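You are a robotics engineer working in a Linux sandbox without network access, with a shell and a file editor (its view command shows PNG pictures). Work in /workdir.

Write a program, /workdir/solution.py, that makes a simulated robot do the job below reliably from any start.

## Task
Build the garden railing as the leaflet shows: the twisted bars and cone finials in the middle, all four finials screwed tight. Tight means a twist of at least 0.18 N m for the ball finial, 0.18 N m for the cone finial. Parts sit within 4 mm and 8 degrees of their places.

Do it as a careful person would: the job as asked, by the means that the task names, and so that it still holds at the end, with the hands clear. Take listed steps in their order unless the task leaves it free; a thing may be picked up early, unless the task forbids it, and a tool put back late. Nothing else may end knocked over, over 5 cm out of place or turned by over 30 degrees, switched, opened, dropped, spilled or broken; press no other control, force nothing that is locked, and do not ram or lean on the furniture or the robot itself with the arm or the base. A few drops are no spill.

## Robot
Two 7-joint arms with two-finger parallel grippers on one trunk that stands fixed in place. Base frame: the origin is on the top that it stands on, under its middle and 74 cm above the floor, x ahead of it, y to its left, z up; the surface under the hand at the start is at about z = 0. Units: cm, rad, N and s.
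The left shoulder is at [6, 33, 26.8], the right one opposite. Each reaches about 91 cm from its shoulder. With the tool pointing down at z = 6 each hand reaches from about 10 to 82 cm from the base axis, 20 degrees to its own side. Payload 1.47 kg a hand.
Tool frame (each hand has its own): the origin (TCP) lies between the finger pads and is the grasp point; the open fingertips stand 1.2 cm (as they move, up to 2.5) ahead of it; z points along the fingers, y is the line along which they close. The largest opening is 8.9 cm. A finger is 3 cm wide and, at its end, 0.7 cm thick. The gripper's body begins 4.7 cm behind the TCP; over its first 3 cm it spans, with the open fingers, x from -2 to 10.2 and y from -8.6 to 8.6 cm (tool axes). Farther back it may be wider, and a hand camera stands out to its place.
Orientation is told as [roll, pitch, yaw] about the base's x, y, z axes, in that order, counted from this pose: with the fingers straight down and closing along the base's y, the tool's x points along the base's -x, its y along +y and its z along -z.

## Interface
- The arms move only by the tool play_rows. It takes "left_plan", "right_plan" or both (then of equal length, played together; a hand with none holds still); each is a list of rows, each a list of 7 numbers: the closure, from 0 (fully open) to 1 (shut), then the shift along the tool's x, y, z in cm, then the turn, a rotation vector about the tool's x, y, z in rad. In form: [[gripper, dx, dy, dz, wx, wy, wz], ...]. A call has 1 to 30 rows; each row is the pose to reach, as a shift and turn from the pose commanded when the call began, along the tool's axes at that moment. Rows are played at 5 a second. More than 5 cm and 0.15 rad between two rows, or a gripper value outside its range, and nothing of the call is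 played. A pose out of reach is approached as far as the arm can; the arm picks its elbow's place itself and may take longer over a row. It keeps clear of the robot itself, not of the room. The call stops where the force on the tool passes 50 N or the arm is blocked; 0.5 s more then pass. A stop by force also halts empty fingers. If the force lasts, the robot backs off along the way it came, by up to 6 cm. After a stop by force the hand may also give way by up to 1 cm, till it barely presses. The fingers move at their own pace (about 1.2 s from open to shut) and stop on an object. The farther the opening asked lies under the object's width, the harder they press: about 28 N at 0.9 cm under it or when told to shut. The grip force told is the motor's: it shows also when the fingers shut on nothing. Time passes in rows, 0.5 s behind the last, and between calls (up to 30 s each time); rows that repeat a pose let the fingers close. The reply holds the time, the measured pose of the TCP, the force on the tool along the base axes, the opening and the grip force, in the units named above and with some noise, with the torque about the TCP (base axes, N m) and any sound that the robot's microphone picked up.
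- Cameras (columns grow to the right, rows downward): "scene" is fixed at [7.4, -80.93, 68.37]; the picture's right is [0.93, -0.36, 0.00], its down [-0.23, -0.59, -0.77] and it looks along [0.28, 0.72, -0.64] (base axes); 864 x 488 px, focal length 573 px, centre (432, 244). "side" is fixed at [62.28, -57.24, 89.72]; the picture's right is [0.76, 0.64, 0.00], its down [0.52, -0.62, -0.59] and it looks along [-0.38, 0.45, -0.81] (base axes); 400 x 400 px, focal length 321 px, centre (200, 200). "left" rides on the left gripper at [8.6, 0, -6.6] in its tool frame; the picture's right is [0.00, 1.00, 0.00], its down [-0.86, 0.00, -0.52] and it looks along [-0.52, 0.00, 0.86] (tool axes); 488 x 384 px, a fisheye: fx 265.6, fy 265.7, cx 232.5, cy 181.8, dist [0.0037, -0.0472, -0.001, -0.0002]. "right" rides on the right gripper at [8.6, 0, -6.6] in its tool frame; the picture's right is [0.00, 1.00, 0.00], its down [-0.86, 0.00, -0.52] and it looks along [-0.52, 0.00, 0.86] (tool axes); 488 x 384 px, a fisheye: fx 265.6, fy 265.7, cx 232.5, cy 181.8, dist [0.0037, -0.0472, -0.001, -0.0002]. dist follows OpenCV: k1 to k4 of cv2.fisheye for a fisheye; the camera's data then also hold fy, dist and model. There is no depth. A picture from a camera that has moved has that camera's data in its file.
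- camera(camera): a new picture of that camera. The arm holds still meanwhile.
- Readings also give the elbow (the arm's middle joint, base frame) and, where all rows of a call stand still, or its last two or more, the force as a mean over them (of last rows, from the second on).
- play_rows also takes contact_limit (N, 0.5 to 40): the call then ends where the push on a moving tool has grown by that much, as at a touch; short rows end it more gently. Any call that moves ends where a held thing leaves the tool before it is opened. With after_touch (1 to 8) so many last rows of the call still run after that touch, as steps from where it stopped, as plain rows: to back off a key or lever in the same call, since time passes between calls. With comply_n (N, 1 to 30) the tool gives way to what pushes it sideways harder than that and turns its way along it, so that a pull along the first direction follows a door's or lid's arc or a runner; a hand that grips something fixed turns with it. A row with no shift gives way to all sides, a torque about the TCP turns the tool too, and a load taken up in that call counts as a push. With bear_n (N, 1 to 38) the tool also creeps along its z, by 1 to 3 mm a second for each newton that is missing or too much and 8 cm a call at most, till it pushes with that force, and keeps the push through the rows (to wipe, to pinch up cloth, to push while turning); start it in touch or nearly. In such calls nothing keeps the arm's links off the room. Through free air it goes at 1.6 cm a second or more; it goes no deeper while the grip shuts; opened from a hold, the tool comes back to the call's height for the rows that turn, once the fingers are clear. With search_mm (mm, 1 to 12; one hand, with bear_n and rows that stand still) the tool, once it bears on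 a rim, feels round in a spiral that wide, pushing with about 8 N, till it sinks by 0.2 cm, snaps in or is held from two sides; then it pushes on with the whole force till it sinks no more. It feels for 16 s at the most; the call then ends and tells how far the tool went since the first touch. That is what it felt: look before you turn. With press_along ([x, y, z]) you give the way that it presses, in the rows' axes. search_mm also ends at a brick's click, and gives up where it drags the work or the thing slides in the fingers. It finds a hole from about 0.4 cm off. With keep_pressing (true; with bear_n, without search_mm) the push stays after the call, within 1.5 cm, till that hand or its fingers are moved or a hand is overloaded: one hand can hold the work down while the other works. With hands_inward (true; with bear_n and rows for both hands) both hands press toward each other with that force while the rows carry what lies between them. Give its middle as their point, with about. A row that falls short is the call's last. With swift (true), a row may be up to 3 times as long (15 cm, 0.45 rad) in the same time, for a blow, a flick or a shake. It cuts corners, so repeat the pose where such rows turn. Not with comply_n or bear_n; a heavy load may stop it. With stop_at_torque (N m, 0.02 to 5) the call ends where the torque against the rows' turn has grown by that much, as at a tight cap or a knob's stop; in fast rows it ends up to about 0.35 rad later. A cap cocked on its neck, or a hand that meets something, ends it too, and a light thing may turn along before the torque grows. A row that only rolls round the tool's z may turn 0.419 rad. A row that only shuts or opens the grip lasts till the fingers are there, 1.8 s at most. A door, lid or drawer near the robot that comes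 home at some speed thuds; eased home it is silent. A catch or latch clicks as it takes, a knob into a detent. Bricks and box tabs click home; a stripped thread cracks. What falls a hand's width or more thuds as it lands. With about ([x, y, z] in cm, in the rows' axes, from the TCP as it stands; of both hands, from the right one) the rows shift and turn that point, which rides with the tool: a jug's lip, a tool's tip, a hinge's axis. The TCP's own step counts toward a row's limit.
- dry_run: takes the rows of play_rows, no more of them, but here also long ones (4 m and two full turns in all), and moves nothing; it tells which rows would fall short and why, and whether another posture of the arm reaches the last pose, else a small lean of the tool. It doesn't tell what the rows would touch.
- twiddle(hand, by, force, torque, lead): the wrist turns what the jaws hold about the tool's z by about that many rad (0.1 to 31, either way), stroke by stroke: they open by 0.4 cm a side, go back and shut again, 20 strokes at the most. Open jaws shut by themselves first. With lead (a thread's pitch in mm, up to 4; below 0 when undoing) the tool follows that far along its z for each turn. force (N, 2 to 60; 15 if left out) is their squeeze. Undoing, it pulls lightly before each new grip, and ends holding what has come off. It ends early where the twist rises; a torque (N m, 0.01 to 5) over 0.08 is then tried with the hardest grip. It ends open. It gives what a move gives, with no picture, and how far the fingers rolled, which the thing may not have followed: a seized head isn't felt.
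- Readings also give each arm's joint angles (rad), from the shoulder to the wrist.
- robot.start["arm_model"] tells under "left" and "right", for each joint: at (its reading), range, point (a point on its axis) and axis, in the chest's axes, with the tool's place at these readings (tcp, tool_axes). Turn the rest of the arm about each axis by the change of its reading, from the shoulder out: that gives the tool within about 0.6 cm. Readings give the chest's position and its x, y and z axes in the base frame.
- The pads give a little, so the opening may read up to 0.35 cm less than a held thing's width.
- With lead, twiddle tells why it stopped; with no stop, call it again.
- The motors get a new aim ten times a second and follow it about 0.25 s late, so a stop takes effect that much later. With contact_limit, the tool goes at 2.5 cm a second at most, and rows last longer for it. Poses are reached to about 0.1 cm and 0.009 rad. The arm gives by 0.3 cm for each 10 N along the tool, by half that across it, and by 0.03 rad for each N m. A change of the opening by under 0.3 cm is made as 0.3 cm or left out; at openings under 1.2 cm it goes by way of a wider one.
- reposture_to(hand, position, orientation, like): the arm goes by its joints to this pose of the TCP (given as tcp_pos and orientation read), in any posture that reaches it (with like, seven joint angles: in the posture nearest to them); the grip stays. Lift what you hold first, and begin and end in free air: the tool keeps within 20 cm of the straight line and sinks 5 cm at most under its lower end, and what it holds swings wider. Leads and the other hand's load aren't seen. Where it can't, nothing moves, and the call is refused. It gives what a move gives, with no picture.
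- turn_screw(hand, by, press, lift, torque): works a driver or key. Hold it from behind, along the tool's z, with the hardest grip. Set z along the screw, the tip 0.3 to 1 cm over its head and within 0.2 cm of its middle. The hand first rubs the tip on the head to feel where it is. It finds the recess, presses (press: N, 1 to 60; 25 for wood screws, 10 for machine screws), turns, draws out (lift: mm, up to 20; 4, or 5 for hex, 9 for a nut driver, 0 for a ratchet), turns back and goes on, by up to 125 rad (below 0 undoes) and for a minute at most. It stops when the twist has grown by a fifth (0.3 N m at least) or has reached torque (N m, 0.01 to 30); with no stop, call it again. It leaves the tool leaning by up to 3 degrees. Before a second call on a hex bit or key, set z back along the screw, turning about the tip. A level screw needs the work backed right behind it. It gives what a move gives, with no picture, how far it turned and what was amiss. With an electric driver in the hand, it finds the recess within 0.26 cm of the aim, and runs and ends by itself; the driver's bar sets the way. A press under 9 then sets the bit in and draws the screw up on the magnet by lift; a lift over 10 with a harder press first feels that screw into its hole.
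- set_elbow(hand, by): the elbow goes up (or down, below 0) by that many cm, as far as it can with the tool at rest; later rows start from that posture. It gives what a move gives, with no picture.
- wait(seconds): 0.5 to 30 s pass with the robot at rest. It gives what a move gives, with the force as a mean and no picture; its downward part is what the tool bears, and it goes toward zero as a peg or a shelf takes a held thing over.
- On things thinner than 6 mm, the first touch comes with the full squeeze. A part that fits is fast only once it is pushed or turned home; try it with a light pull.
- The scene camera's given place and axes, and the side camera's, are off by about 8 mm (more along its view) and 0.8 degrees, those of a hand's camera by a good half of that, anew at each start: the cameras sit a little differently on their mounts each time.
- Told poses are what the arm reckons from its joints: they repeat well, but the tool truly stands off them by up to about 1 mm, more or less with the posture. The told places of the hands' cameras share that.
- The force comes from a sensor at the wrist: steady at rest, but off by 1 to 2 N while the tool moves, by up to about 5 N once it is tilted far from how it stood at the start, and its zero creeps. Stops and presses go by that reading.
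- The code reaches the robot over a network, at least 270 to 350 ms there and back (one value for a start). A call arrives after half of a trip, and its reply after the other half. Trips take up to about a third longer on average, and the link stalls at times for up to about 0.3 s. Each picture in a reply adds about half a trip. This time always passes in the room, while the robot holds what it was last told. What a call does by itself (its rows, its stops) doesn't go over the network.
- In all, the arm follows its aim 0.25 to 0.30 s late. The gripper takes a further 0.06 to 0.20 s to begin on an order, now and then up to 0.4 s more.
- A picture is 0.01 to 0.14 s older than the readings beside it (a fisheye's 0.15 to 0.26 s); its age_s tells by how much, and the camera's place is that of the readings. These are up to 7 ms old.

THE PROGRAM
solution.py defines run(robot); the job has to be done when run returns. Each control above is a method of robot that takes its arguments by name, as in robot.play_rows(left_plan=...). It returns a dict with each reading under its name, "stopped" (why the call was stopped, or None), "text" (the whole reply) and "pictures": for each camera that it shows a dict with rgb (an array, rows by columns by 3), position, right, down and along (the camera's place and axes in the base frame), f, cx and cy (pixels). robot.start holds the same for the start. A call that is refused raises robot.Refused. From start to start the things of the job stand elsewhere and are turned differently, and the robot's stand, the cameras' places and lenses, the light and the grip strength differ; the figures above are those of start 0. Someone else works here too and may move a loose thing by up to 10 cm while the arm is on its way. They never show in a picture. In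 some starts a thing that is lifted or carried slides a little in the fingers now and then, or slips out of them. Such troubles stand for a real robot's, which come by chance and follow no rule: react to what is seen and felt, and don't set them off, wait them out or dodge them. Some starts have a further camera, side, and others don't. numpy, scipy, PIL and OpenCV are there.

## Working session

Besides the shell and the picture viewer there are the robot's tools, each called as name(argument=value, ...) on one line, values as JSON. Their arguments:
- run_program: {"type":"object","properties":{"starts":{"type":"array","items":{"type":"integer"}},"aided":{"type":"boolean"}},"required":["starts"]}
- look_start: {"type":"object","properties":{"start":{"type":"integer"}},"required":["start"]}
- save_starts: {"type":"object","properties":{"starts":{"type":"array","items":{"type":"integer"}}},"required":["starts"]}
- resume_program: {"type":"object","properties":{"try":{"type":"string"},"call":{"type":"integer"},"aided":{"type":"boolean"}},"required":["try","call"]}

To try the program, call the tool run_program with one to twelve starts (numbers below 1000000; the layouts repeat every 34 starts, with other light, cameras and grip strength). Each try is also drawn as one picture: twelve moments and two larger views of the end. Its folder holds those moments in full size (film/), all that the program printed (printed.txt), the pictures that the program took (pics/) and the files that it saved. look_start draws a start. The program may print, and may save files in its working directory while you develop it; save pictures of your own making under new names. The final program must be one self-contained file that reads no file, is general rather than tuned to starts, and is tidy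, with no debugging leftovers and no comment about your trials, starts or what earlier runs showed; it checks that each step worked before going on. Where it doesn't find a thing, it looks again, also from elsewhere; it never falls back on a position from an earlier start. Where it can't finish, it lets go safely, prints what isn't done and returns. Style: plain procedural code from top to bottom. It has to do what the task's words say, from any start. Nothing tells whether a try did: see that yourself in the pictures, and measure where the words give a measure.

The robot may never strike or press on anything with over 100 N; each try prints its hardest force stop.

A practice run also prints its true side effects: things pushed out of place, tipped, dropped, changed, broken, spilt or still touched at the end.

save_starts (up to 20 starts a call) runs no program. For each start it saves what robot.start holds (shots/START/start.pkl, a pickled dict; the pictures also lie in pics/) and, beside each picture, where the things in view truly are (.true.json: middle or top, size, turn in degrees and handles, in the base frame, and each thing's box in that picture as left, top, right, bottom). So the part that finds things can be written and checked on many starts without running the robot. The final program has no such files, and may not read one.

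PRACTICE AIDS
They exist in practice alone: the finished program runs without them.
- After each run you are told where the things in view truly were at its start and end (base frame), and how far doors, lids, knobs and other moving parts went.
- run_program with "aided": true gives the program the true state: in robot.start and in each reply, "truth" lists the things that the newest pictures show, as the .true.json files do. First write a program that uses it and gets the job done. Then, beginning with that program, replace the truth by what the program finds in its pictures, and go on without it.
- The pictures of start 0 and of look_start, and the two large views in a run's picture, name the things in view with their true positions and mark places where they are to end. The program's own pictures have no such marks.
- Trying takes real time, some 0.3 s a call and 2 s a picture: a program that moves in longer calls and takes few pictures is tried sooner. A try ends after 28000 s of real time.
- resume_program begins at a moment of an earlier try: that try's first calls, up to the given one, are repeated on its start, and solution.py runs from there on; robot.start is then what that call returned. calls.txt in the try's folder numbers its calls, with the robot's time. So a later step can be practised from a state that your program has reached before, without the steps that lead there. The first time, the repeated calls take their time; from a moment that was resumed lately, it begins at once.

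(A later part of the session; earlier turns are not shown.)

```bash
cd /workdir; cat tmp/lg.sh; cat > tmp/ev.sh <<'EOF'
#!/bin/bash
# key events of a run
grep -E "PLAN|ASTRAY|DROP|found|TRUE|bad grip|landed|short of|MOVE|option failed|refused|no route" runs/$1/log.txt | awk -v a=${2:-0} -v b=${3:-99999} '{t=substr($1,2)+0; if(t>=a&&t<=b)print}' | cut -c1-${4:-150}
EOF
chmod +x tmp/ev.sh; tmp/ev.sh 018_start216 200 | grep -v "TRUE.*10\.[37]\]"
```

```text
#!/bin/bash
# lg.sh run_start from to [width]
grep -v -e identify -e parked -e "] rail " -e "] block" -e "] bar " -e calibrate /workdir/runs/$1/log.txt | sed 's/np.float64//g; s/  */ /g' | awk -F'[][ ]' -v a=${2:-0} -v b=${3:-99999} '$2>=a && $2<=b' | cut -c1-${4:-170}
[243 p35] found straight 0.77 [ 46.205 -25.909   1.653] 0.04
[243 p35] found scrolled 0.59 [ 50.494 -30.252   3.03 ] 2.75
[243 p35] found knuckle 1.06 [37.973 -2.012  1.5  ] 0.0
[243 p35] found knuckle 0.99 [ 25.023 -38.448   1.5  ] 0.0
[243 p35] found knuckle 0.99 [ 8.862 -9.078  1.5  ] 0.0
[243 p35] found knuckle 0.99 [ 14.533 -39.37    1.5  ] 0.0
[243 p35] found ball 0.87 [19.627 23.51   2.   ] 0.0
[243 p35] found ball 0.86 [33.208 22.603  2.   ] 0.0
[243 p35] found cone 0.85 [22.894 37.047  1.304] 1.76
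[243 p35] found cone 0.81 [14.318  9.735  1.304] 1.76
[290 p37] found straight 0.77 [ 46.205 -25.908   1.654] 0.04
[290 p37] found scrolled 0.63 [ 50.577 -29.369   1.911] 0.41
[290 p37] found knuckle 1.06 [37.973 -2.012  1.5  ] 0.0
[290 p37] found knuckle 1.0 [ 25.023 -38.451   1.5  ] 0.0
[290 p37] found knuckle 0.99 [ 8.863 -9.078  1.5  ] 0.0
[290 p37] found knuckle 0.99 [ 14.531 -39.373   1.5  ] 0.0
[290 p37] found ball 0.87 [19.638 23.496  2.   ] 0.0
[290 p37] found cone 0.86 [22.903 37.039  1.304] 1.76
[290 p37] found ball 0.86 [33.208 22.602  2.   ] 0.0
[290 p37] found cone 0.81 [14.321  9.734  1.304] 1.76
[290 p37] PLAN twisted -4.0 left 7.2 0   [42.537 27.6    0.8  ] 0.0
[342 p38] DROP twisted 1.0 [21.04 -8.84 48.08]
[347 p38] no route
[347 p38] ASTRAY the part has left the fingers
[488 p62] found straight 0.77 [ 46.224 -25.907   1.609] 0.07
[488 p62] found scrolled 0.73 [ 50.617 -29.347   1.631] 0.04
[488 p62] found twisted 0.67 [20.77  -8.462  8.871] 0.02
[488 p62] found knuckle 1.03 [ 8.911 -9.082  1.5  ] 0.0
[488 p62] found knuckle 1.02 [ 25.036 -38.464   1.5  ] 0.0
[488 p62] found knuckle 1.02 [ 14.516 -39.365   1.5  ] 0.0
[488 p62] found knuckle 1.01 [37.997 -1.914  1.5  ] 0.0
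[488 p62] found ball 0.88 [19.584 23.539  2.   ] 0.0
[488 p62] found cone 0.87 [22.917 37.049  1.304] 1.76
[488 p62] found ball 0.86 [33.198 22.611  2.   ] 0.0
[488 p62] found cone 0.71 [14.359  9.76   1.304] 1.76
[488 p62]    TRUE straight rail [46.2, -25.9, 1.6] [1.2, 2.0] -92.0 0
[488 p62]    TRUE scrolled rail [50.6, -29.4, 2.8] [1.2, 4.4] -95.0 0
[488 p62]    TRUE twisted bar [20.8, -8.5, 9.5] [0.0, 19.0] 178.0 0
[488 p62]    TRUE copper knuckle [8.9, -9.1, 1.5] [0.0, 3.0] 112.0 0
[488 p62]    TRUE copper knuckle [25.0, -38.5, 1.5] [0.0, 3.0] 58.0 0
[488 p62]    TRUE copper knuckle [14.5, -39.4, 1.5] [0.0, 3.0] 115.0 0
[488 p62]    TRUE copper knuckle [38.0, -2.0, 1.5] [0.0, 3.0] 11.0 0
[488 p62]    TRUE ball finial [19.6, 23.6, 2.0] [0.0, 3.9] -109.0 0
[488 p62]    TRUE cone finial [22.5, 36.6, 1.2] [-0.6, 2.9] -44.0 101
[488 p62]    TRUE ball finial [33.2, 22.6, 2.0] [0.0, 3.9] -63.0 0
[488 p62]    TRUE cone finial [13.8, 9.9, 1.2] [-0.6, 2.9] -110.0 101
[536 p66] found straight 0.77 [ 46.221 -25.909   1.623] 0.05
[536 p66] found scrolled 0.74 [ 50.617 -29.347   1.63 ] 0.04
[536 p66] found twisted 0.68 [20.731 -8.501  8.003] 0.0
[536 p66] found knuckle 1.03 [ 8.911 -9.082  1.5  ] 0.0
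[536 p66] found knuckle 1.02 [ 25.036 -38.464   1.5  ] 0.0
[536 p66] found knuckle 1.02 [ 14.516 -39.364   1.5  ] 0.0
[536 p66] found knuckle 1.01 [38.001 -1.95   1.5  ] 0.0
[536 p66] found ball 0.87 [19.6   23.511  2.   ] 0.0
[536 p66] found ball 0.87 [33.205 22.613  2.   ] 0.0
[536 p66] found cone 0.87 [22.926 37.045  1.304] 1.76
[536 p66] found cone 0.7 [14.36   9.752  1.304] 1.76
[536 p66]    TRUE straight rail [46.2, -25.9, 1.6] [1.2, 2.0] -92.0 0
[536 p66]    TRUE scrolled rail [50.6, -29.4, 2.8] [1.2, 4.4] -95.0 0
[536 p66]    TRUE twisted bar [20.8, -8.5, 9.5] [0.0, 19.0] 178.0 0
[536 p66]    TRUE copper knuckle [8.9, -9.1, 1.5] [0.0, 3.0] 112.0 0
[536 p66]    TRUE copper knuckle [25.0, -38.5, 1.5] [0.0, 3.0] 58.0 0
[536 p66]    TRUE copper knuckle [14.5, -39.4, 1.5] [0.0, 3.0] 115.0 0
[536 p66]    TRUE copper knuckle [38.0, -2.0, 1.5] [0.0, 3.0] 11.0 0
[536 p66]    TRUE ball finial [19.6, 23.6, 2.0] [0.0, 3.9] -109.0 0
[536 p66]    TRUE ball finial [33.2, 22.6, 2.0] [0.0, 3.9] -63.0 0
[536 p66]    TRUE cone finial [22.5, 36.6, 1.2] [-0.6, 2.9] -44.0 101
[536 p66]    TRUE cone finial [13.8, 9.9, 1.2] [-0.6, 2.9] -110.0 101
[566 p67] found straight 0.77 [ 46.221 -25.909   1.624] 0.04
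[566 p67] found scrolled 0.74 [ 50.617 -29.347   1.63 ] 0.04
[566 p67] found twisted 0.68 [20.741 -8.492  8.003] 0.0
[566 p67] found knuckle 1.03 [ 8.911 -9.082  1.5  ] 0.0
[566 p67] found knuckle 1.02 [ 25.036 -38.464   1.5  ] 0.0
[566 p67] found knuckle 1.02 [ 14.516 -39.364   1.5  ] 0.0
[566 p67] found knuckle 1.01 [38.001 -1.95   1.5  ] 0.0
[566 p67] found ball 0.87 [19.597 23.512  2.   ] 0.0
[566 p67] found cone 0.87 [22.912 37.037  1.304] 1.76
[566 p67] found ball 0.87 [33.206 22.613  2.   ] 0.0
[566 p67] found cone 0.71 [14.361  9.757  1.304] 1.76
[566 p67]    TRUE straight rail [46.2, -25.9, 1.6] [1.2, 2.0] -92.0 0
[566 p67]    TRUE scrolled rail [50.6, -29.4, 2.8] [1.2, 4.4] -95.0 0
[566 p67]    TRUE twisted bar [20.8, -8.5, 9.5] [0.0, 19.0] 178.0 0
[566 p67]    TRUE copper knuckle [8.9, -9.1, 1.5] [0.0, 3.0] 112.0 0
[566 p67]    TRUE copper knuckle [25.0, -38.5, 1.5] [0.0, 3.0] 58.0 0
[566 p67]    TRUE copper knuckle [14.5, -39.4, 1.5] [0.0, 3.0] 115.0 0
[566 p67]    TRUE copper knuckle [38.0, -2.0, 1.5] [0.0, 3.0] 11.0 0
[566 p67]    TRUE ball finial [19.6, 23.6, 2.0] [0.0, 3.9] -109.0 0
[566 p67]    TRUE cone finial [22.5, 36.6, 1.2] [-0.6, 2.9] -44.0 101
[566 p67]    TRUE ball finial [33.2, 22.6, 2.0] [0.0, 3.9] -63.0 0
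[566 p67]    TRUE cone finial [13.8, 9.9, 1.2] [-0.6, 2.9] -110.0 101
[566 p67] PLAN twisted -4.0 left 7.4 0   [20.749 -8.458  0.003] 0.0
[604 p68]    TRUE twisted bar [20.8, -8.5, 9.5] [0.0, 19.0] 178.0 0
[637 p70] MOVE [26.16, -12.33, 19.36] [-0.002, 0.017, 3.108] F [-0.4, -0.7, -0.7] gap 1.19
[658 p72]    TRUE twisted bar [26.2, -13.3, 14.4] [4.9, 23.9] 88.0 1
[671 p73] PLAN twisted 4.0 left 6.7 0   [43.726 17.646  0.8  ] 0.01
[694 p74] DROP twisted 0.76 [33.69  1.47 44.06]
[699 p74] no route
[699 p74] ASTRAY the part has left the fingers
[835 p98] found straight 0.77 [ 46.23  -25.89    1.597] 0.07
[835 p98] found scrolled 0.74 [ 50.622 -29.326   1.599] 0.05
[835 p98] found twisted 0.71 [ 31.44  -10.489   0.75 ] 1.57
[835 p98] found twisted 0.57 [ 26.51  -13.564   8.745] 0.12
[835 p98] found knuckle 1.04 [ 25.017 -38.437   1.5  ] 0.0
[835 p98] found knuckle 1.03 [ 14.504 -39.34    1.5  ] 0.0
[835 p98] found knuckle 1.03 [ 8.897 -9.071  1.5  ] 0.0
[835 p98] found knuckle 1.01 [38.029 -1.901  1.5  ] 0.0
[835 p98] found ball 0.87 [19.591 23.539  2.   ] 0.0
[835 p98] found cone 0.87 [22.902 37.049  1.304] 1.76
[835 p98] found ball 0.86 [33.183 22.63   2.   ] 0.0
[835 p98] found cone 0.71 [14.369  9.816  1.304] 1.76
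[835 p98]    TRUE straight rail [46.2, -25.9, 1.6] [1.2, 2.0] -92.0 0
[835 p98]    TRUE scrolled rail [50.6, -29.4, 2.8] [1.2, 4.4] -95.0 0
[835 p98]    TRUE twisted bar [31.8, -12.0, 0.7] [0.0, 1.5] -167.0 90
[835 p98]    TRUE twisted bar [31.8, -12.0, 0.7] [0.0, 1.5] -167.0 90
[835 p98]    TRUE copper knuckle [25.0, -38.5, 1.5] [0.0, 3.0] 58.0 0
[835 p98]    TRUE copper knuckle [14.5, -39.4, 1.5] [0.0, 3.0] 115.0 0
[835 p98]    TRUE copper knuckle [8.9, -9.1, 1.5] [0.0, 3.0] 112.0 0
[835 p98]    TRUE copper knuckle [38.0, -2.0, 1.5] [0.0, 3.0] 11.0 0
[835 p98]    TRUE ball finial [19.6, 23.6, 2.0] [0.0, 3.9] -109.0 0
[835 p98]    TRUE cone finial [22.5, 36.6, 1.2] [-0.6, 2.9] -44.0 101
[835 p98]    TRUE ball finial [33.2, 22.6, 2.0] [0.0, 3.9] -63.0 0
[835 p98]    TRUE cone finial [13.8, 9.9, 1.2] [-0.6, 2.9] -110.0 101
[882 p102] found straight 0.74 [ 46.227 -25.893   1.597] 0.04
[882 p102] found scrolled 0.72 [ 50.629 -29.326   1.616] 0.05
[882 p102] found twisted 0.7 [ 26.256 -13.3     9.142] 0.0
[882 p102] found twisted 0.65 [ 31.417 -10.501   0.859] 1.57
[882 p102] found knuckle 1.03 [ 8.897 -9.071  1.5  ] 0.0
[882 p102] found knuckle 1.03 [ 14.505 -39.339   1.5  ] 0.0
[882 p102] found knuckle 1.01 [ 25.017 -38.434   1.5  ] 0.0
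[882 p102] found knuckle 1.0 [37.945 -1.968  1.5  ] 0.0
[882 p102] found ball 0.87 [19.606 23.517  2.   ] 0.0
[882 p102] found ball 0.87 [33.19  22.629  2.   ] 0.0
[882 p102] found cone 0.86 [22.913 37.053  1.304] 1.76
[882 p102] found cone 0.71 [14.368  9.817  1.304] 1.76
[882 p102]    TRUE straight rail [46.2, -25.9, 1.6] [1.2, 2.0] -92.0 0
[882 p102]    TRUE scrolled rail [50.6, -29.4, 2.8] [1.2, 4.4] -95.0 0
[882 p102]    TRUE twisted bar [31.8, -12.0, 0.7] [0.0, 1.5] -167.0 90
[882 p102]    TRUE twisted bar [31.8, -12.0, 0.7] [0.0, 1.5] -167.0 90
[882 p102]    TRUE copper knuckle [8.9, -9.1, 1.5] [0.0, 3.0] 112.0 0
[882 p102]    TRUE copper knuckle [14.5, -39.4, 1.5] [0.0, 3.0] 115.0 0
[882 p102]    TRUE copper knuckle [25.0, -38.5, 1.5] [0.0, 3.0] 58.0 0
[882 p102]    TRUE copper knuckle [38.0, -2.0, 1.5] [0.0, 3.0] 11.0 0
[882 p102]    TRUE ball finial [19.6, 23.6, 2.0] [0.0, 3.9] -109.0 0
[882 p102]    TRUE ball finial [33.2, 22.6, 2.0] [0.0, 3.9] -63.0 0
[882 p102]    TRUE cone finial [22.5, 36.6, 1.2] [-0.6, 2.9] -44.0 101
[882 p102]    TRUE cone finial [13.8, 9.9, 1.2] [-0.6, 2.9] -110.0 101
[913 p103] found straight 0.74 [ 46.228 -25.893   1.595] 0.04
[913 p103] found scrolled 0.72 [ 50.629 -29.327   1.616] 0.05
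[913 p103] found twisted 0.7 [ 26.262 -13.298   9.133] 0.0
[913 p103] found twisted 0.65 [ 31.428 -10.544   0.887] 1.57
[913 p103] found knuckle 1.03 [ 8.897 -9.071  1.5  ] 0.0
[913 p103] found knuckle 1.03 [ 14.505 -39.339   1.5  ] 0.0
[913 p103] found knuckle 1.01 [ 25.017 -38.434   1.5  ] 0.0
[913 p103] found knuckle 1.0 [37.945 -1.968  1.5  ] 0.0
[913 p103] found ball 0.87 [19.605 23.519  2.   ] 0.0
[913 p103] found ball 0.87 [33.191 22.628  2.   ] 0.0
[913 p103] found cone 0.86 [22.897 37.044  1.304] 1.76
[913 p103] found cone 0.71 [14.367  9.815  1.304] 1.76
[913 p103]    TRUE straight rail [46.2, -25.9, 1.6] [1.2, 2.0] -92.0 0
[913 p103]    TRUE scrolled rail [50.6, -29.4, 2.8] [1.2, 4.4] -95.0 0
[913 p103]    TRUE twisted bar [31.8, -12.0, 0.7] [0.0, 1.5] -167.0 90
[913 p103]    TRUE twisted bar [31.8, -12.0, 0.7] [0.0, 1.5] -167.0 90
[913 p103]    TRUE copper knuckle [8.9, -9.1, 1.5] [0.0, 3.0] 112.0 0
[913 p103]    TRUE copper knuckle [14.5, -39.4, 1.5] [0.0, 3.0] 115.0 0
[913 p103]    TRUE copper knuckle [25.0, -38.5, 1.5] [0.0, 3.0] 58.0 0
[913 p103]    TRUE copper knuckle [38.0, -2.0, 1.5] [0.0, 3.0] 11.0 0
[913 p103]    TRUE ball finial [19.6, 23.6, 2.0] [0.0, 3.9] -109.0 0
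[913 p103]    TRUE ball finial [33.2, 22.6, 2.0] [0.0, 3.9] -63.0 0
[913 p103]    TRUE cone finial [22.5, 36.6, 1.2] [-0.6, 2.9] -44.0 101
[913 p103]    TRUE cone finial [13.8, 9.9, 1.2] [-0.6, 2.9] -110.0 101
[913 p103] PLAN twisted 4.0 left 7.4 0   [ 26.272 -13.302   1.133] 0.0
[955 p104]    TRUE twisted bar [31.8, -12.0, 0.7] [0.0, 1.5] -167.0 90
[986 p106] MOVE [26.31, -6.21, 19.25] [-0.003, 0.016, 3.108] F [-0.7, -0.7, -1.4] gap 1.19
[1006 p108]    TRUE twisted bar [31.8, -12.0, 0.7] [0.0, 1.5] -167.0 90
[1020 p109]    TRUE twisted bar [31.8, -12.0, 0.7] [0.0, 1.5] -167.0 90
[1020 p109] PLAN plain -12.0 left 6.8 0   [44.461 12.792  0.8  ] 0.01
[1066 p112] MOVE [25.77, -20.48, 19.3] [-0.002, 0.019, 3.105] F [-0.9, -0.4, -1.4] gap 1.19
[1086 p114]    TRUE plain bar [25.8, -21.3, 14.4] [4.9, 24.0] -2.0 1
[1099 p115] PLAN plain 12.0 left 7.0 0   [43.152 22.619  0.8  ] 0.0
[1122 p116] DROP plain 0.29 [40.09 16.66 27.97]
[1126 p116] no route
[1126 p116] ASTRAY the part has left the fingers
[1256 p139] found straight 0.75 [ 46.235 -25.909   1.563] 0.08
[1256 p139] found scrolled 0.71 [ 50.632 -29.349   1.591] 0.06
[1256 p139] found plain 0.84 [28.576 11.549  0.6  ] 1.57
[1256 p139] found twisted 0.63 [26.627 -5.313  8.885] 0.04
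[1256 p139] found twisted 0.53 [30.905 -8.028  0.75 ] 1.57
[1256 p139] found knuckle 1.05 [38.025 -1.894  1.5  ] 0.0
[1256 p139] found knuckle 1.02 [ 8.883 -9.079  1.5  ] 0.0
[1256 p139] found knuckle 1.01 [ 25.034 -38.483   1.5  ] 0.0
[1256 p139] found knuckle 1.0 [ 14.542 -39.334   1.5  ] 0.0
[1256 p139] found cone 0.86 [22.916 37.035  1.304] 1.76
[1256 p139] found ball 0.86 [19.615 23.538  2.   ] 0.0
[1256 p139] found ball 0.85 [33.201 22.671  2.   ] 0.0
[1256 p139] found cone 0.7 [14.333  9.65   1.304] 1.76
[1256 p139]    TRUE straight rail [46.2, -25.9, 1.6] [1.2, 2.0] -92.0 0
[1256 p139]    TRUE scrolled rail [50.6, -29.4, 2.8] [1.2, 4.4] -95.0 0
[1256 p139]    TRUE plain bar [27.1, 11.1, 0.6] [0.0, 1.2] 155.0 90
[1256 p139]    TRUE twisted bar [31.8, -12.0, 0.7] [0.0, 1.5] -167.0 90
[1256 p139]    TRUE twisted bar [31.8, -12.0, 0.7] [0.0, 1.5] -167.0 90
[1256 p139]    TRUE copper knuckle [38.0, -2.0, 1.5] [0.0, 3.0] 11.0 0
[1256 p139]    TRUE copper knuckle [8.9, -9.1, 1.5] [0.0, 3.0] 112.0 0
[1256 p139]    TRUE copper knuckle [25.0, -38.5, 1.5] [0.0, 3.0] 58.0 0
[1256 p139]    TRUE copper knuckle [14.5, -39.4, 1.5] [0.0, 3.0] 115.0 0
[1256 p139]    TRUE cone finial [22.5, 36.6, 1.2] [-0.6, 2.9] -44.0 101
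[1256 p139]    TRUE ball finial [19.6, 23.6, 2.0] [0.0, 3.9] -109.0 0
[1256 p139]    TRUE ball finial [33.2, 22.6, 2.0] [0.0, 3.9] -63.0 0
[1256 p139]    TRUE cone finial [13.8, 9.9, 1.2] [-0.6, 2.9] -110.0 101
[1319 p144] found straight 0.76 [ 46.23  -25.904   1.58 ] 0.03
[1319 p144] found scrolled 0.69 [ 50.635 -29.352   1.597] 0.06
[1319 p144] found plain 0.9 [28.521 11.487  0.6  ] 1.57
[1319 p144] found twisted 0.56 [30.849 -8.104  0.75 ] 1.57
[1319 p144] found knuckle 1.03 [ 25.021 -38.465   1.5  ] 0.0
[1319 p144] found knuckle 1.02 [ 8.884 -9.077  1.5  ] 0.0
[1319 p144] found knuckle 1.01 [ 14.533 -39.339   1.5  ] 0.0
[1319 p144] found knuckle 0.99 [38.027 -1.898  1.5  ] 0.0
[1319 p144] found ball 0.86 [19.615 23.537  2.   ] 0.0
[1319 p144] found ball 0.86 [33.215 22.653  2.   ] 0.0
[1319 p144] found cone 0.84 [22.916 37.035  1.304] 1.76
[1319 p144] found cone 0.71 [14.306  9.658  1.304] 1.76
[1319 p144]    TRUE straight rail [46.2, -25.9, 1.6] [1.2, 2.0] -92.0 0
[1319 p144]    TRUE scrolled rail [50.6, -29.4, 2.8] [1.2, 4.4] -95.0 0
[1319 p144]    TRUE plain bar [27.1, 11.1, 0.6] [0.0, 1.2] 155.0 90
[1319 p144]    TRUE twisted bar [31.8, -12.0, 0.7] [0.0, 1.5] -167.0 90
[1319 p144]    TRUE copper knuckle [25.0, -38.5, 1.5] [0.0, 3.0] 58.0 0
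[1319 p144]    TRUE copper knuckle [8.9, -9.1, 1.5] [0.0, 3.0] 112.0 0
[1319 p144]    TRUE copper knuckle [14.5, -39.4, 1.5] [0.0, 3.0] 115.0 0
[1319 p144]    TRUE copper knuckle [38.0, -2.0, 1.5] [0.0, 3.0] 11.0 0
[1319 p144]    TRUE ball finial [19.6, 23.6, 2.0] [0.0, 3.9] -109.0 0
[1319 p144]    TRUE ball finial [33.2, 22.6, 2.0] [0.0, 3.9] -63.0 0
[1319 p144]    TRUE cone finial [22.5, 36.6, 1.2] [-0.6, 2.9] -44.0 101
[1319 p144]    TRUE cone finial [13.8, 9.9, 1.2] [-0.6, 2.9] -110.0 101
[1319 p144] PLAN plain 12.0 left 5.5 0   [36.1   14.048  0.6  ] 1.57
[1360 p146]    TRUE plain bar [27.1, 11.1, 0.6] [0.0, 1.2] 155.0 90
[1382 p148] ASTRAY the railing is not where it was
[1400 p148] MOVE [26.09, 10.65, 3.09] [0.001, 0.545, -2.813] F [-1.0, 0.3, -1.3] gap 1.19
[1400 p148] landed 0.03 [26.09, 10.65, 3.09] [0.001, 0.545, -2.813] F [-1.0, 0.3, -1.3] gap 1.19
[1437 p156] found plain 0.86 [28.576 11.441  0.6  ] 1.57
[1437 p156] found twisted 0.68 [26.441 -5.239  9.235] 0.06
[1437 p156]    TRUE plain bar [27.2, 11.0, 0.6] [0.0, 1.2] -161.0 90
[1437 p156]    TRUE twisted bar [31.8, -12.0, 0.7] [0.0, 1.5] -167.0 90
[1458 p159] found plain 0.9 [28.588 11.484  0.6  ] 1.57
[1458 p159] found twisted 0.63 [ 28.158 -10.629   0.75 ] 1.57
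[1458 p159]    TRUE plain bar [27.2, 11.0, 0.6] [0.0, 1.2] -161.0 90
[1458 p159]    TRUE twisted bar [31.8, -12.0, 0.7] [0.0, 1.5] -167.0 90
[1476 p159] MOVE [27.38, -10.73, 16.36] [0.061, -0.021, 0.298] F [-0.6, -11.0, 25.7] gap 8.91
[1476 p159] option failed [ 26.941 -10.992  14.924] 2.0686420180904337
[1477 p159] MOVE [26.92, -10.77, 18.47] [0.007, -0.002, 0.293] F [-0.2, -1.2, 0.8] gap 8.88
[1491 p161] found plain 0.9 [28.592 11.489  0.6  ] 1.57
[1491 p161] found twisted 0.53 [ 28.706 -11.998   0.75 ] 1.57
[1491 p161]    TRUE plain bar [27.2, 11.0, 0.6] [0.0, 1.2] -161.0 90
[1491 p161]    TRUE twisted bar [32.0, -12.0, 0.7] [-0.2, 1.7] -169.0 90
[1510 p162] found plain 0.9 [28.595 11.491  0.6  ] 1.57
[1510 p162]    TRUE plain bar [27.2, 11.0, 0.6] [0.0, 1.2] -161.0 90
[1510 p162] PLAN plain 12.0 right 5.6 0   [36.159 14.094  0.6  ] 1.57
[1533 p163] ASTRAY the plain bar is not where it was
[1567 p171] found twisted 0.8 [ 32.366 -10.066   0.75 ] 1.57
[1567 p171] found plain 0.76 [27.163 23.164  0.6  ] 1.57
[1567 p171] found twisted 0.5 [47.97  20.138  3.733] 1.65
[1567 p171] found ball 0.76 [19.422 24.91   2.   ] 0.0
[1567 p171] found ball 0.74 [33.14  24.756  2.   ] 0.0
[1567 p171]    TRUE twisted bar [32.8, -11.5, 0.7] [-0.2, 1.6] -162.0 90
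[1567 p171]    TRUE plain bar [25.7, 23.3, 0.6] [0.0, 1.2] 89.0 90
[1567 p171]    TRUE ball finial [19.5, 24.9, 2.0] [0.0, 3.9] -107.0 0
[1567 p171]    TRUE ball finial [33.2, 24.8, 2.0] [0.0, 3.9] -76.0 0
[1606 p176] found twisted 0.71 [ 32.389 -10.132   0.75 ] 1.57
[1606 p176] found plain 0.62 [27.121 23.608  0.6  ] 1.57
[1606 p176] found ball 0.78 [33.16  25.048  2.   ] 0.0
[1606 p176] found ball 0.75 [19.4  25.41  2.  ] 0.0
[1606 p176]    TRUE twisted bar [32.8, -11.5, 0.7] [-0.2, 1.6] -163.0 90
[1606 p176]    TRUE plain bar [25.6, 23.7, 0.6] [0.0, 1.3] 87.0 90
[1606 p176]    TRUE ball finial [33.2, 25.0, 2.0] [0.0, 3.9] -77.0 0
[1606 p176]    TRUE ball finial [19.5, 25.4, 2.0] [0.0, 3.9] -107.0 0
[1633 p179] found twisted 0.71 [ 32.388 -10.129   0.75 ] 1.57
[1633 p179] found twisted 0.66 [26.477 11.276 10.732] 0.23
[1633 p179] found plain 0.65 [27.077 23.593  0.6  ] 1.57
[1633 p179] found ball 0.85 [19.4   25.394  2.   ] 0.0
[1633 p179] found ball 0.82 [33.152 25.041  2.   ] 0.0
[1633 p179]    TRUE twisted bar [32.8, -11.5, 0.7] [-0.2, 1.6] -163.0 90
[1633 p179]    TRUE plain bar [25.6, 23.7, 0.6] [0.0, 1.3] 87.0 90
[1633 p179]    TRUE ball finial [19.5, 25.4, 2.0] [0.0, 3.9] -107.0 0
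[1633 p179]    TRUE ball finial [33.2, 25.0, 2.0] [0.0, 3.9] -77.0 0
[1666 p182] found twisted 0.71 [ 32.39  -10.133   0.75 ] 1.57
[1666 p182] found twisted 0.72 [26.024 10.894  8.6  ] 0.01
[1666 p182] found plain 0.7 [27.065 23.597  0.6  ] 1.57
[1666 p182] found ball 0.84 [33.136 25.039  2.   ] 0.0
[1666 p182] found ball 0.84 [19.394 25.395  2.   ] 0.0
[1666 p182]    TRUE twisted bar [32.8, -11.5, 0.7] [-0.2, 1.6] -163.0 90
[1666 p182]    TRUE plain bar [25.6, 23.7, 0.6] [0.0, 1.3] 87.0 90
[1666 p182]    TRUE ball finial [33.2, 25.0, 2.0] [0.0, 3.9] -77.0 0
[1666 p182]    TRUE ball finial [19.5, 25.4, 2.0] [0.0, 3.9] -107.0 0
[1666 p182] PLAN plain 12.0 left -6.2 4.4 stop rough [35.057 23.228  0.6  ] 1.57
[1705 p183] ASTRAY the plain bar is not where it was
[1782 p197] found plain 0.73 [ 32.418 -10.025   0.6  ] 1.57
[1782 p197] found twisted 0.65 [27.107 23.62   0.792] 1.56
[1782 p197] found twisted 0.67 [ 8.707  1.62  13.832] 0.84
[1782 p197] found ball 0.81 [19.427 25.411  2.   ] 0.0
[1782 p197] found ball 0.79 [33.161 25.131  2.   ] 0.0
[1782 p197]    TRUE ball finial [19.5, 25.4, 2.0] [0.0, 3.9] -107.0 0
[1782 p197]    TRUE ball finial [33.2, 25.0, 2.0] [0.0, 3.9] -77.0 0
[1827 p200] found plain 0.73 [ 32.419 -10.027   0.6  ] 1.57
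[1827 p200] found twisted 0.68 [26.13  10.974  9.115] 0.0
[1827 p200] found twisted 0.61 [27.136 23.595  0.75 ] 1.57
[1827 p200] found ball 0.84 [19.425 25.378  2.   ] 0.0
[1827 p200] found ball 0.84 [33.148 25.08   2.   ] 0.0
[1827 p200]    TRUE ball finial [19.5, 25.4, 2.0] [0.0, 3.9] -107.0 0
[1827 p200]    TRUE ball finial [33.2, 25.0, 2.0] [0.0, 3.9] -77.0 0
[1827 p200] PLAN plain 12.0 right 6.2 0   [30.021 -2.395  0.6  ] 1.57
[1898 p204] MOVE [29.5, 17.79, 15.32] [0.002, -0.796, 3.03] F [-0.5, -1.7, 1.0] gap 1.43
[1918 p206]    TRUE plain bar [25.6, 23.7, 0.6] [0.0, 1.3] 87.0 90
[1920 p206] MOVE [29.52, 18.82, 15.37] [0.009, -0.776, 3.032] F [-0.4, -2.1, 1.3] gap 1.43
[1925 p206] MOVE [29.55, 18.95, 15.36] [0.009, -0.777, 3.031] F [-0.3, -2.2, 1.3] gap 1.43
[1930 p206] MOVE [29.6, 18.78, 15.38] [0.007, -0.777, 3.033] F [-0.5, -1.8, 1.3] gap 1.43
[1936 p206] MOVE [29.41, 18.87, 15.37] [0.009, -0.777, 3.032] F [-0.3, -1.9, 1.1] gap 1.43
[1941 p206] MOVE [29.51, 18.72, 15.37] [0.009, -0.777, 3.031] F [-0.2, -2.0, 1.0] gap 1.43
[1946 p206] MOVE [29.53, 18.89, 15.36] [0.008, -0.777, 3.031] F [-0.2, -2.0, 1.1] gap 1.43
[1952 p206] MOVE [29.7, 18.89, 15.36] [0.007, -0.775, 3.033] F [-0.2, -2.1, 1.1] gap 1.43
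[1957 p206] MOVE [29.58, 18.8, 15.37] [0.007, -0.775, 3.033] F [0.0, -2.0, 0.8] gap 1.43
[1962 p206] MOVE [29.45, 18.77, 15.37] [0.009, -0.777, 3.032] F [-0.4, -2.2, 1.1] gap 1.43
[1982 p208]    TRUE plain bar [25.6, 23.7, 0.6] [0.0, 1.3] 87.0 90
[1985 p208] MOVE [29.57, 18.73, 15.33] [-0.002, -0.791, 3.03] F [-0.1, -2.2, 1.4] gap 1.43
[1990 p208] MOVE [29.75, 18.74, 15.34] [-0.002, -0.791, 3.03] F [-0.2, -2.0, 1.1] gap 1.43
[1995 p208] MOVE [29.59, 18.79, 15.32] [-0.002, -0.791, 3.03] F [-0.3, -2.1, 1.2] gap 1.43
[2000 p208] MOVE [29.56, 18.68, 15.35] [0.0, -0.791, 3.03] F [-0.3, -2.2, 1.4] gap 1.43
[2005 p208] MOVE [29.48, 18.75, 15.31] [0.0, -0.791, 3.03] F [-0.4, -2.1, 1.2] gap 1.43
[2010 p208] MOVE [29.7, 18.71, 15.35] [0.0, -0.791, 3.03] F [-0.3, -2.2, 1.1] gap 1.43
[2016 p208] MOVE [29.53, 18.66, 15.33] [-0.002, -0.791, 3.03] F [-0.4, -1.8, 1.2] gap 1.43
[2021 p208] MOVE [29.7, 18.85, 15.34] [-0.002, -0.791, 3.03] F [-0.1, -2.3, 1.2] gap 1.43
[2026 p208] MOVE [29.54, 18.92, 15.34] [-0.002, -0.791, 3.03] F [-0.4, -2.3, 1.1] gap 1.43
[2046 p210]    TRUE plain bar [25.6, 23.7, 0.6] [0.0, 1.3] 87.0 90
[2049 p210] MOVE [29.52, 19.15, 15.33] [0.012, -0.789, 3.128] F [-0.3, -2.2, 1.4] gap 1.43
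[2054 p210] MOVE [29.51, 19.04, 15.35] [0.012, -0.787, 3.128] F [-0.3, -2.3, 1.2] gap 1.43
[2059 p210] MOVE [29.63, 19.12, 15.35] [0.012, -0.787, 3.128] F [-0.3, -2.3, 1.1] gap 1.43
[2065 p210] MOVE [29.32, 19.16, 15.35] [0.012, -0.789, 3.128] F [-0.2, -2.2, 1.3] gap 1.43
[2070 p210] MOVE [29.42, 19.13, 15.33] [0.012, -0.789, 3.128] F [0.0, -2.3, 1.5] gap 1.43
[2075 p210] MOVE [29.52, 19.07, 15.35] [0.012, -0.787, 3.128] F [-0.3, -2.2, 1.6] gap 1.43
[2081 p210] MOVE [29.35, 19.06, 15.24] [0.012, -0.787, 3.128] F [-0.2, -2.4, -0.6] gap 1.43
[2083 p210] MOVE [29.36, 19.04, 15.19] [0.014, -0.789, 3.128] F [-0.2, -2.5, 1.3] gap 1.43
[2088 p210] MOVE [29.59, 19.27, 15.36] [0.012, -0.787, 3.128] F [-0.2, -2.1, 1.2] gap 1.43
[2093 p210] MOVE [29.47, 19.3, 15.37] [0.011, -0.787, 3.128] F [-0.4, -2.2, 1.2] gap 1.43
[2113 p212]    TRUE plain bar [25.6, 23.7, 0.6] [0.0, 1.2] 87.0 90
[2116 p212] MOVE [29.48, 18.64, 15.34] [-0.002, -0.794, 2.936] F [-0.3, -2.3, 1.2] gap 1.43
[2121 p212] MOVE [29.55, 18.62, 15.34] [-0.002, -0.794, 2.936] F [-0.5, -2.3, 1.3] gap 1.43
[2126 p212] MOVE [29.57, 18.51, 15.31] [-0.002, -0.794, 2.936] F [-0.5, -2.6, 1.3] gap 1.43
[2131 p212] MOVE [29.45, 18.61, 15.33] [-0.004, -0.794, 2.937] F [-0.3, -2.0, 0.7] gap 1.43
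[2136 p212] MOVE [29.75, 18.62, 15.33] [-0.002, -0.794, 2.936] F [-0.3, -2.4, 1.2] gap 1.43
[2142 p212] MOVE [29.42, 18.5, 15.34] [-0.001, -0.794, 2.936] F [-0.5, -2.5, 1.4] gap 1.43
[2148 p212] MOVE [29.63, 18.84, 15.34] [-0.002, -0.794, 2.936] F [-0.3, -2.1, 1.4] gap 1.43
[2153 p212] MOVE [29.65, 18.76, 15.32] [-0.002, -0.796, 2.936] F [-0.7, -2.1, 1.5] gap 1.43
[2158 p212] MOVE [29.55, 18.46, 15.33] [-0.002, -0.794, 2.936] F [-0.4, -2.5, 1.2] gap 1.43
[2178 p214]    TRUE plain bar [25.6, 23.7, 0.6] [0.0, 1.2] 87.0 90
[2180 p214] MOVE [29.67, 18.8, 15.29] [-0.002, -0.808, 3.032] F [-0.5, -2.2, 1.3] gap 1.43
[2186 p214] MOVE [29.55, 18.85, 15.29] [-0.004, -0.808, 3.033] F [-0.4, -2.5, 1.1] gap 1.43
[2191 p214] MOVE [29.67, 18.73, 15.29] [-0.002, -0.808, 3.032] F [-0.4, -2.3, 1.2] gap 1.43
[2196 p214] MOVE [29.61, 18.8, 15.31] [-0.002, -0.81, 3.031] F [-0.5, -2.4, 1.2] gap 1.43
[2201 p214] MOVE [29.63, 18.75, 15.29] [-0.002, -0.81, 3.032] F [-0.7, -2.2, 1.3] gap 1.43
[2206 p214] MOVE [29.68, 18.94, 15.3] [-0.002, -0.81, 3.032] F [-0.6, -2.5, 1.4] gap 1.43
[2212 p214] MOVE [29.6, 18.61, 15.3] [-0.002, -0.81, 3.032] F [-0.5, -2.5, 1.2] gap 1.43
[2217 p214] MOVE [29.51, 18.79, 15.28] [-0.002, -0.81, 3.032] F [-0.4, -2.4, 1.3] gap 1.43
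[2222 p214] MOVE [29.86, 18.79, 15.29] [-0.002, -0.808, 3.033] F [-0.3, -2.4, 1.1] gap 1.43
[2224 p214] ASTRAY the plain bar does not go in
[2244 p214] MOVE [33.17, -12.64, 3.02] [0.0, 0.805, -1.265] F [-1.0, -1.9, 1.2] gap 1.43
[2244 p214] landed 0.01 [33.17, -12.64, 3.02] [0.0, 0.805, -1.265] F [-1.0, -1.9, 1.2] gap 1.43
[2279 p222] found plain 0.83 [ 32.403 -10.001   0.6  ] 1.57
[2294 p224] PLAN plain 12.0 left 6.8 0   [44.53  12.706  0.8  ] 0.01
[2305 p225] ASTRAY the plain bar is not where it was
[2337 p233] found plain 0.8 [32.415 -9.999  0.6  ] 1.57
[2349 p235] found plain 0.74 [32.437 -9.95   0.6  ] 1.57
[2349 p235] PLAN plain 12.0 left 5.6 0   [30.01  -2.327  0.6  ] 1.57
[2366 p237] ASTRAY the plain bar is not where it was
[2401 p245] found plain 0.82 [32.385 -9.974  0.6  ] 1.57
[2412 p247] found plain 0.75 [32.424 -9.972  0.6  ] 1.57
[2412 p247] PLAN plain 12.0 left 5.6 0   [30.012 -2.344  0.6  ] 1.57
[2455 p251] ASTRAY the railing is not where it was
[2475 p251] MOVE [33.22, -12.3, 3.02] [0.005, 0.55, -1.26] F [-1.0, 0.5, 0.0] gap 1.43
[2475 p251] landed -0.02 [33.22, -12.3, 3.02] [0.005, 0.55, -1.26] F [-1.0, 0.5, 0.0] gap 1.43
[2514 p259] found plain 0.8 [32.495 -9.914  0.6  ] 1.57
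[2525 p261] found plain 0.72 [32.528 -9.943  0.6  ] 1.57
[2525 p261] PLAN plain 12.0 left 5.6 0   [30.048 -2.337  0.6  ] 1.57
[2567 p265] ASTRAY the railing is not where it was
[2588 p265] MOVE [33.16, -12.39, 3.05] [0.006, 0.55, -1.255] F [-1.6, 0.7, 0.6] gap 1.43
[2588 p265] landed -0.02 [33.16, -12.39, 3.05] [0.006, 0.55, -1.255] F [-1.6, 0.7, 0.6] gap 1.43
[2625 p273] found plain 0.81 [32.41  -9.963  0.6  ] 1.57
[2636 p275] found plain 0.73 [32.433 -9.932  0.6  ] 1.57
[2636 p275] PLAN plain 12.0 left 5.6 0   [30.002 -2.31   0.6  ] 1.57
```

```bash
cd /workdir; ls; ls dev tmp; wc -l dev/*.py; cat dev/build.sh
```

```text
data
dev
dev_016
dev_017
pics
runs
shots
solution.py
start0
tmp
dev:
base0.py
base1.py
build.sh
e1.py
e2.py
e3.py
e4.py
e5.py
e6.py
e7.py
e8.py
e9.py
exp_common.py
hooks.py
p1_shapes.py
p2_motion.py
p3_vision.py
p4_find.py
p5_steps.py
parts.txt
vis0.py

tmp:
a.png
b.png
b1.py
b2.py
b3.py
b4.py
b5.py
c1.py
calls.py
cases.py
crop.py
diag.py
env.py
ev.sh
f1.py
f2.py
f3.py
f4.py
f5.py
f6.py
ikemu.py
kin.py
lg.sh
lint.py
log.sh
m_foot.py
m_parts.py
mk_truth.py
mont.py
o1.txt
o2.txt
p1.txt
p2.txt
pics.py
plan_all.py
plan_test.py
reach.py
rep.py
show.py
t1.py
t10.py
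t11.py
t12.py
t13.py
t14.py
t15.py
t16.py
t17.py
t2.py
t3.py
t4.py
t5.py
t6.py
t7.py
t8.py
t9.py
    26 dev/base0.py
    45 dev/base1.py
    43 dev/e1.py
    49 dev/e2.py
    41 dev/e3.py
    19 dev/e4.py
    49 dev/e5.py
    40 dev/e6.py
    40 dev/e7.py
    50 dev/e8.py
    44 dev/e9.py
    36 dev/exp_common.py
    41 dev/hooks.py
   227 dev/p1_shapes.py
   401 dev/p2_motion.py
   204 dev/p3_vision.py
   656 dev/p4_find.py
   737 dev/p5_steps.py
   106 dev/vis0.py
  2854 total
#!/bin/bash
cd /workdir/dev; cat p1_shapes.py p2_motion.py p3_vision.py hooks.py p4_find.py p5_steps.py "$@" > ../solution.py
```

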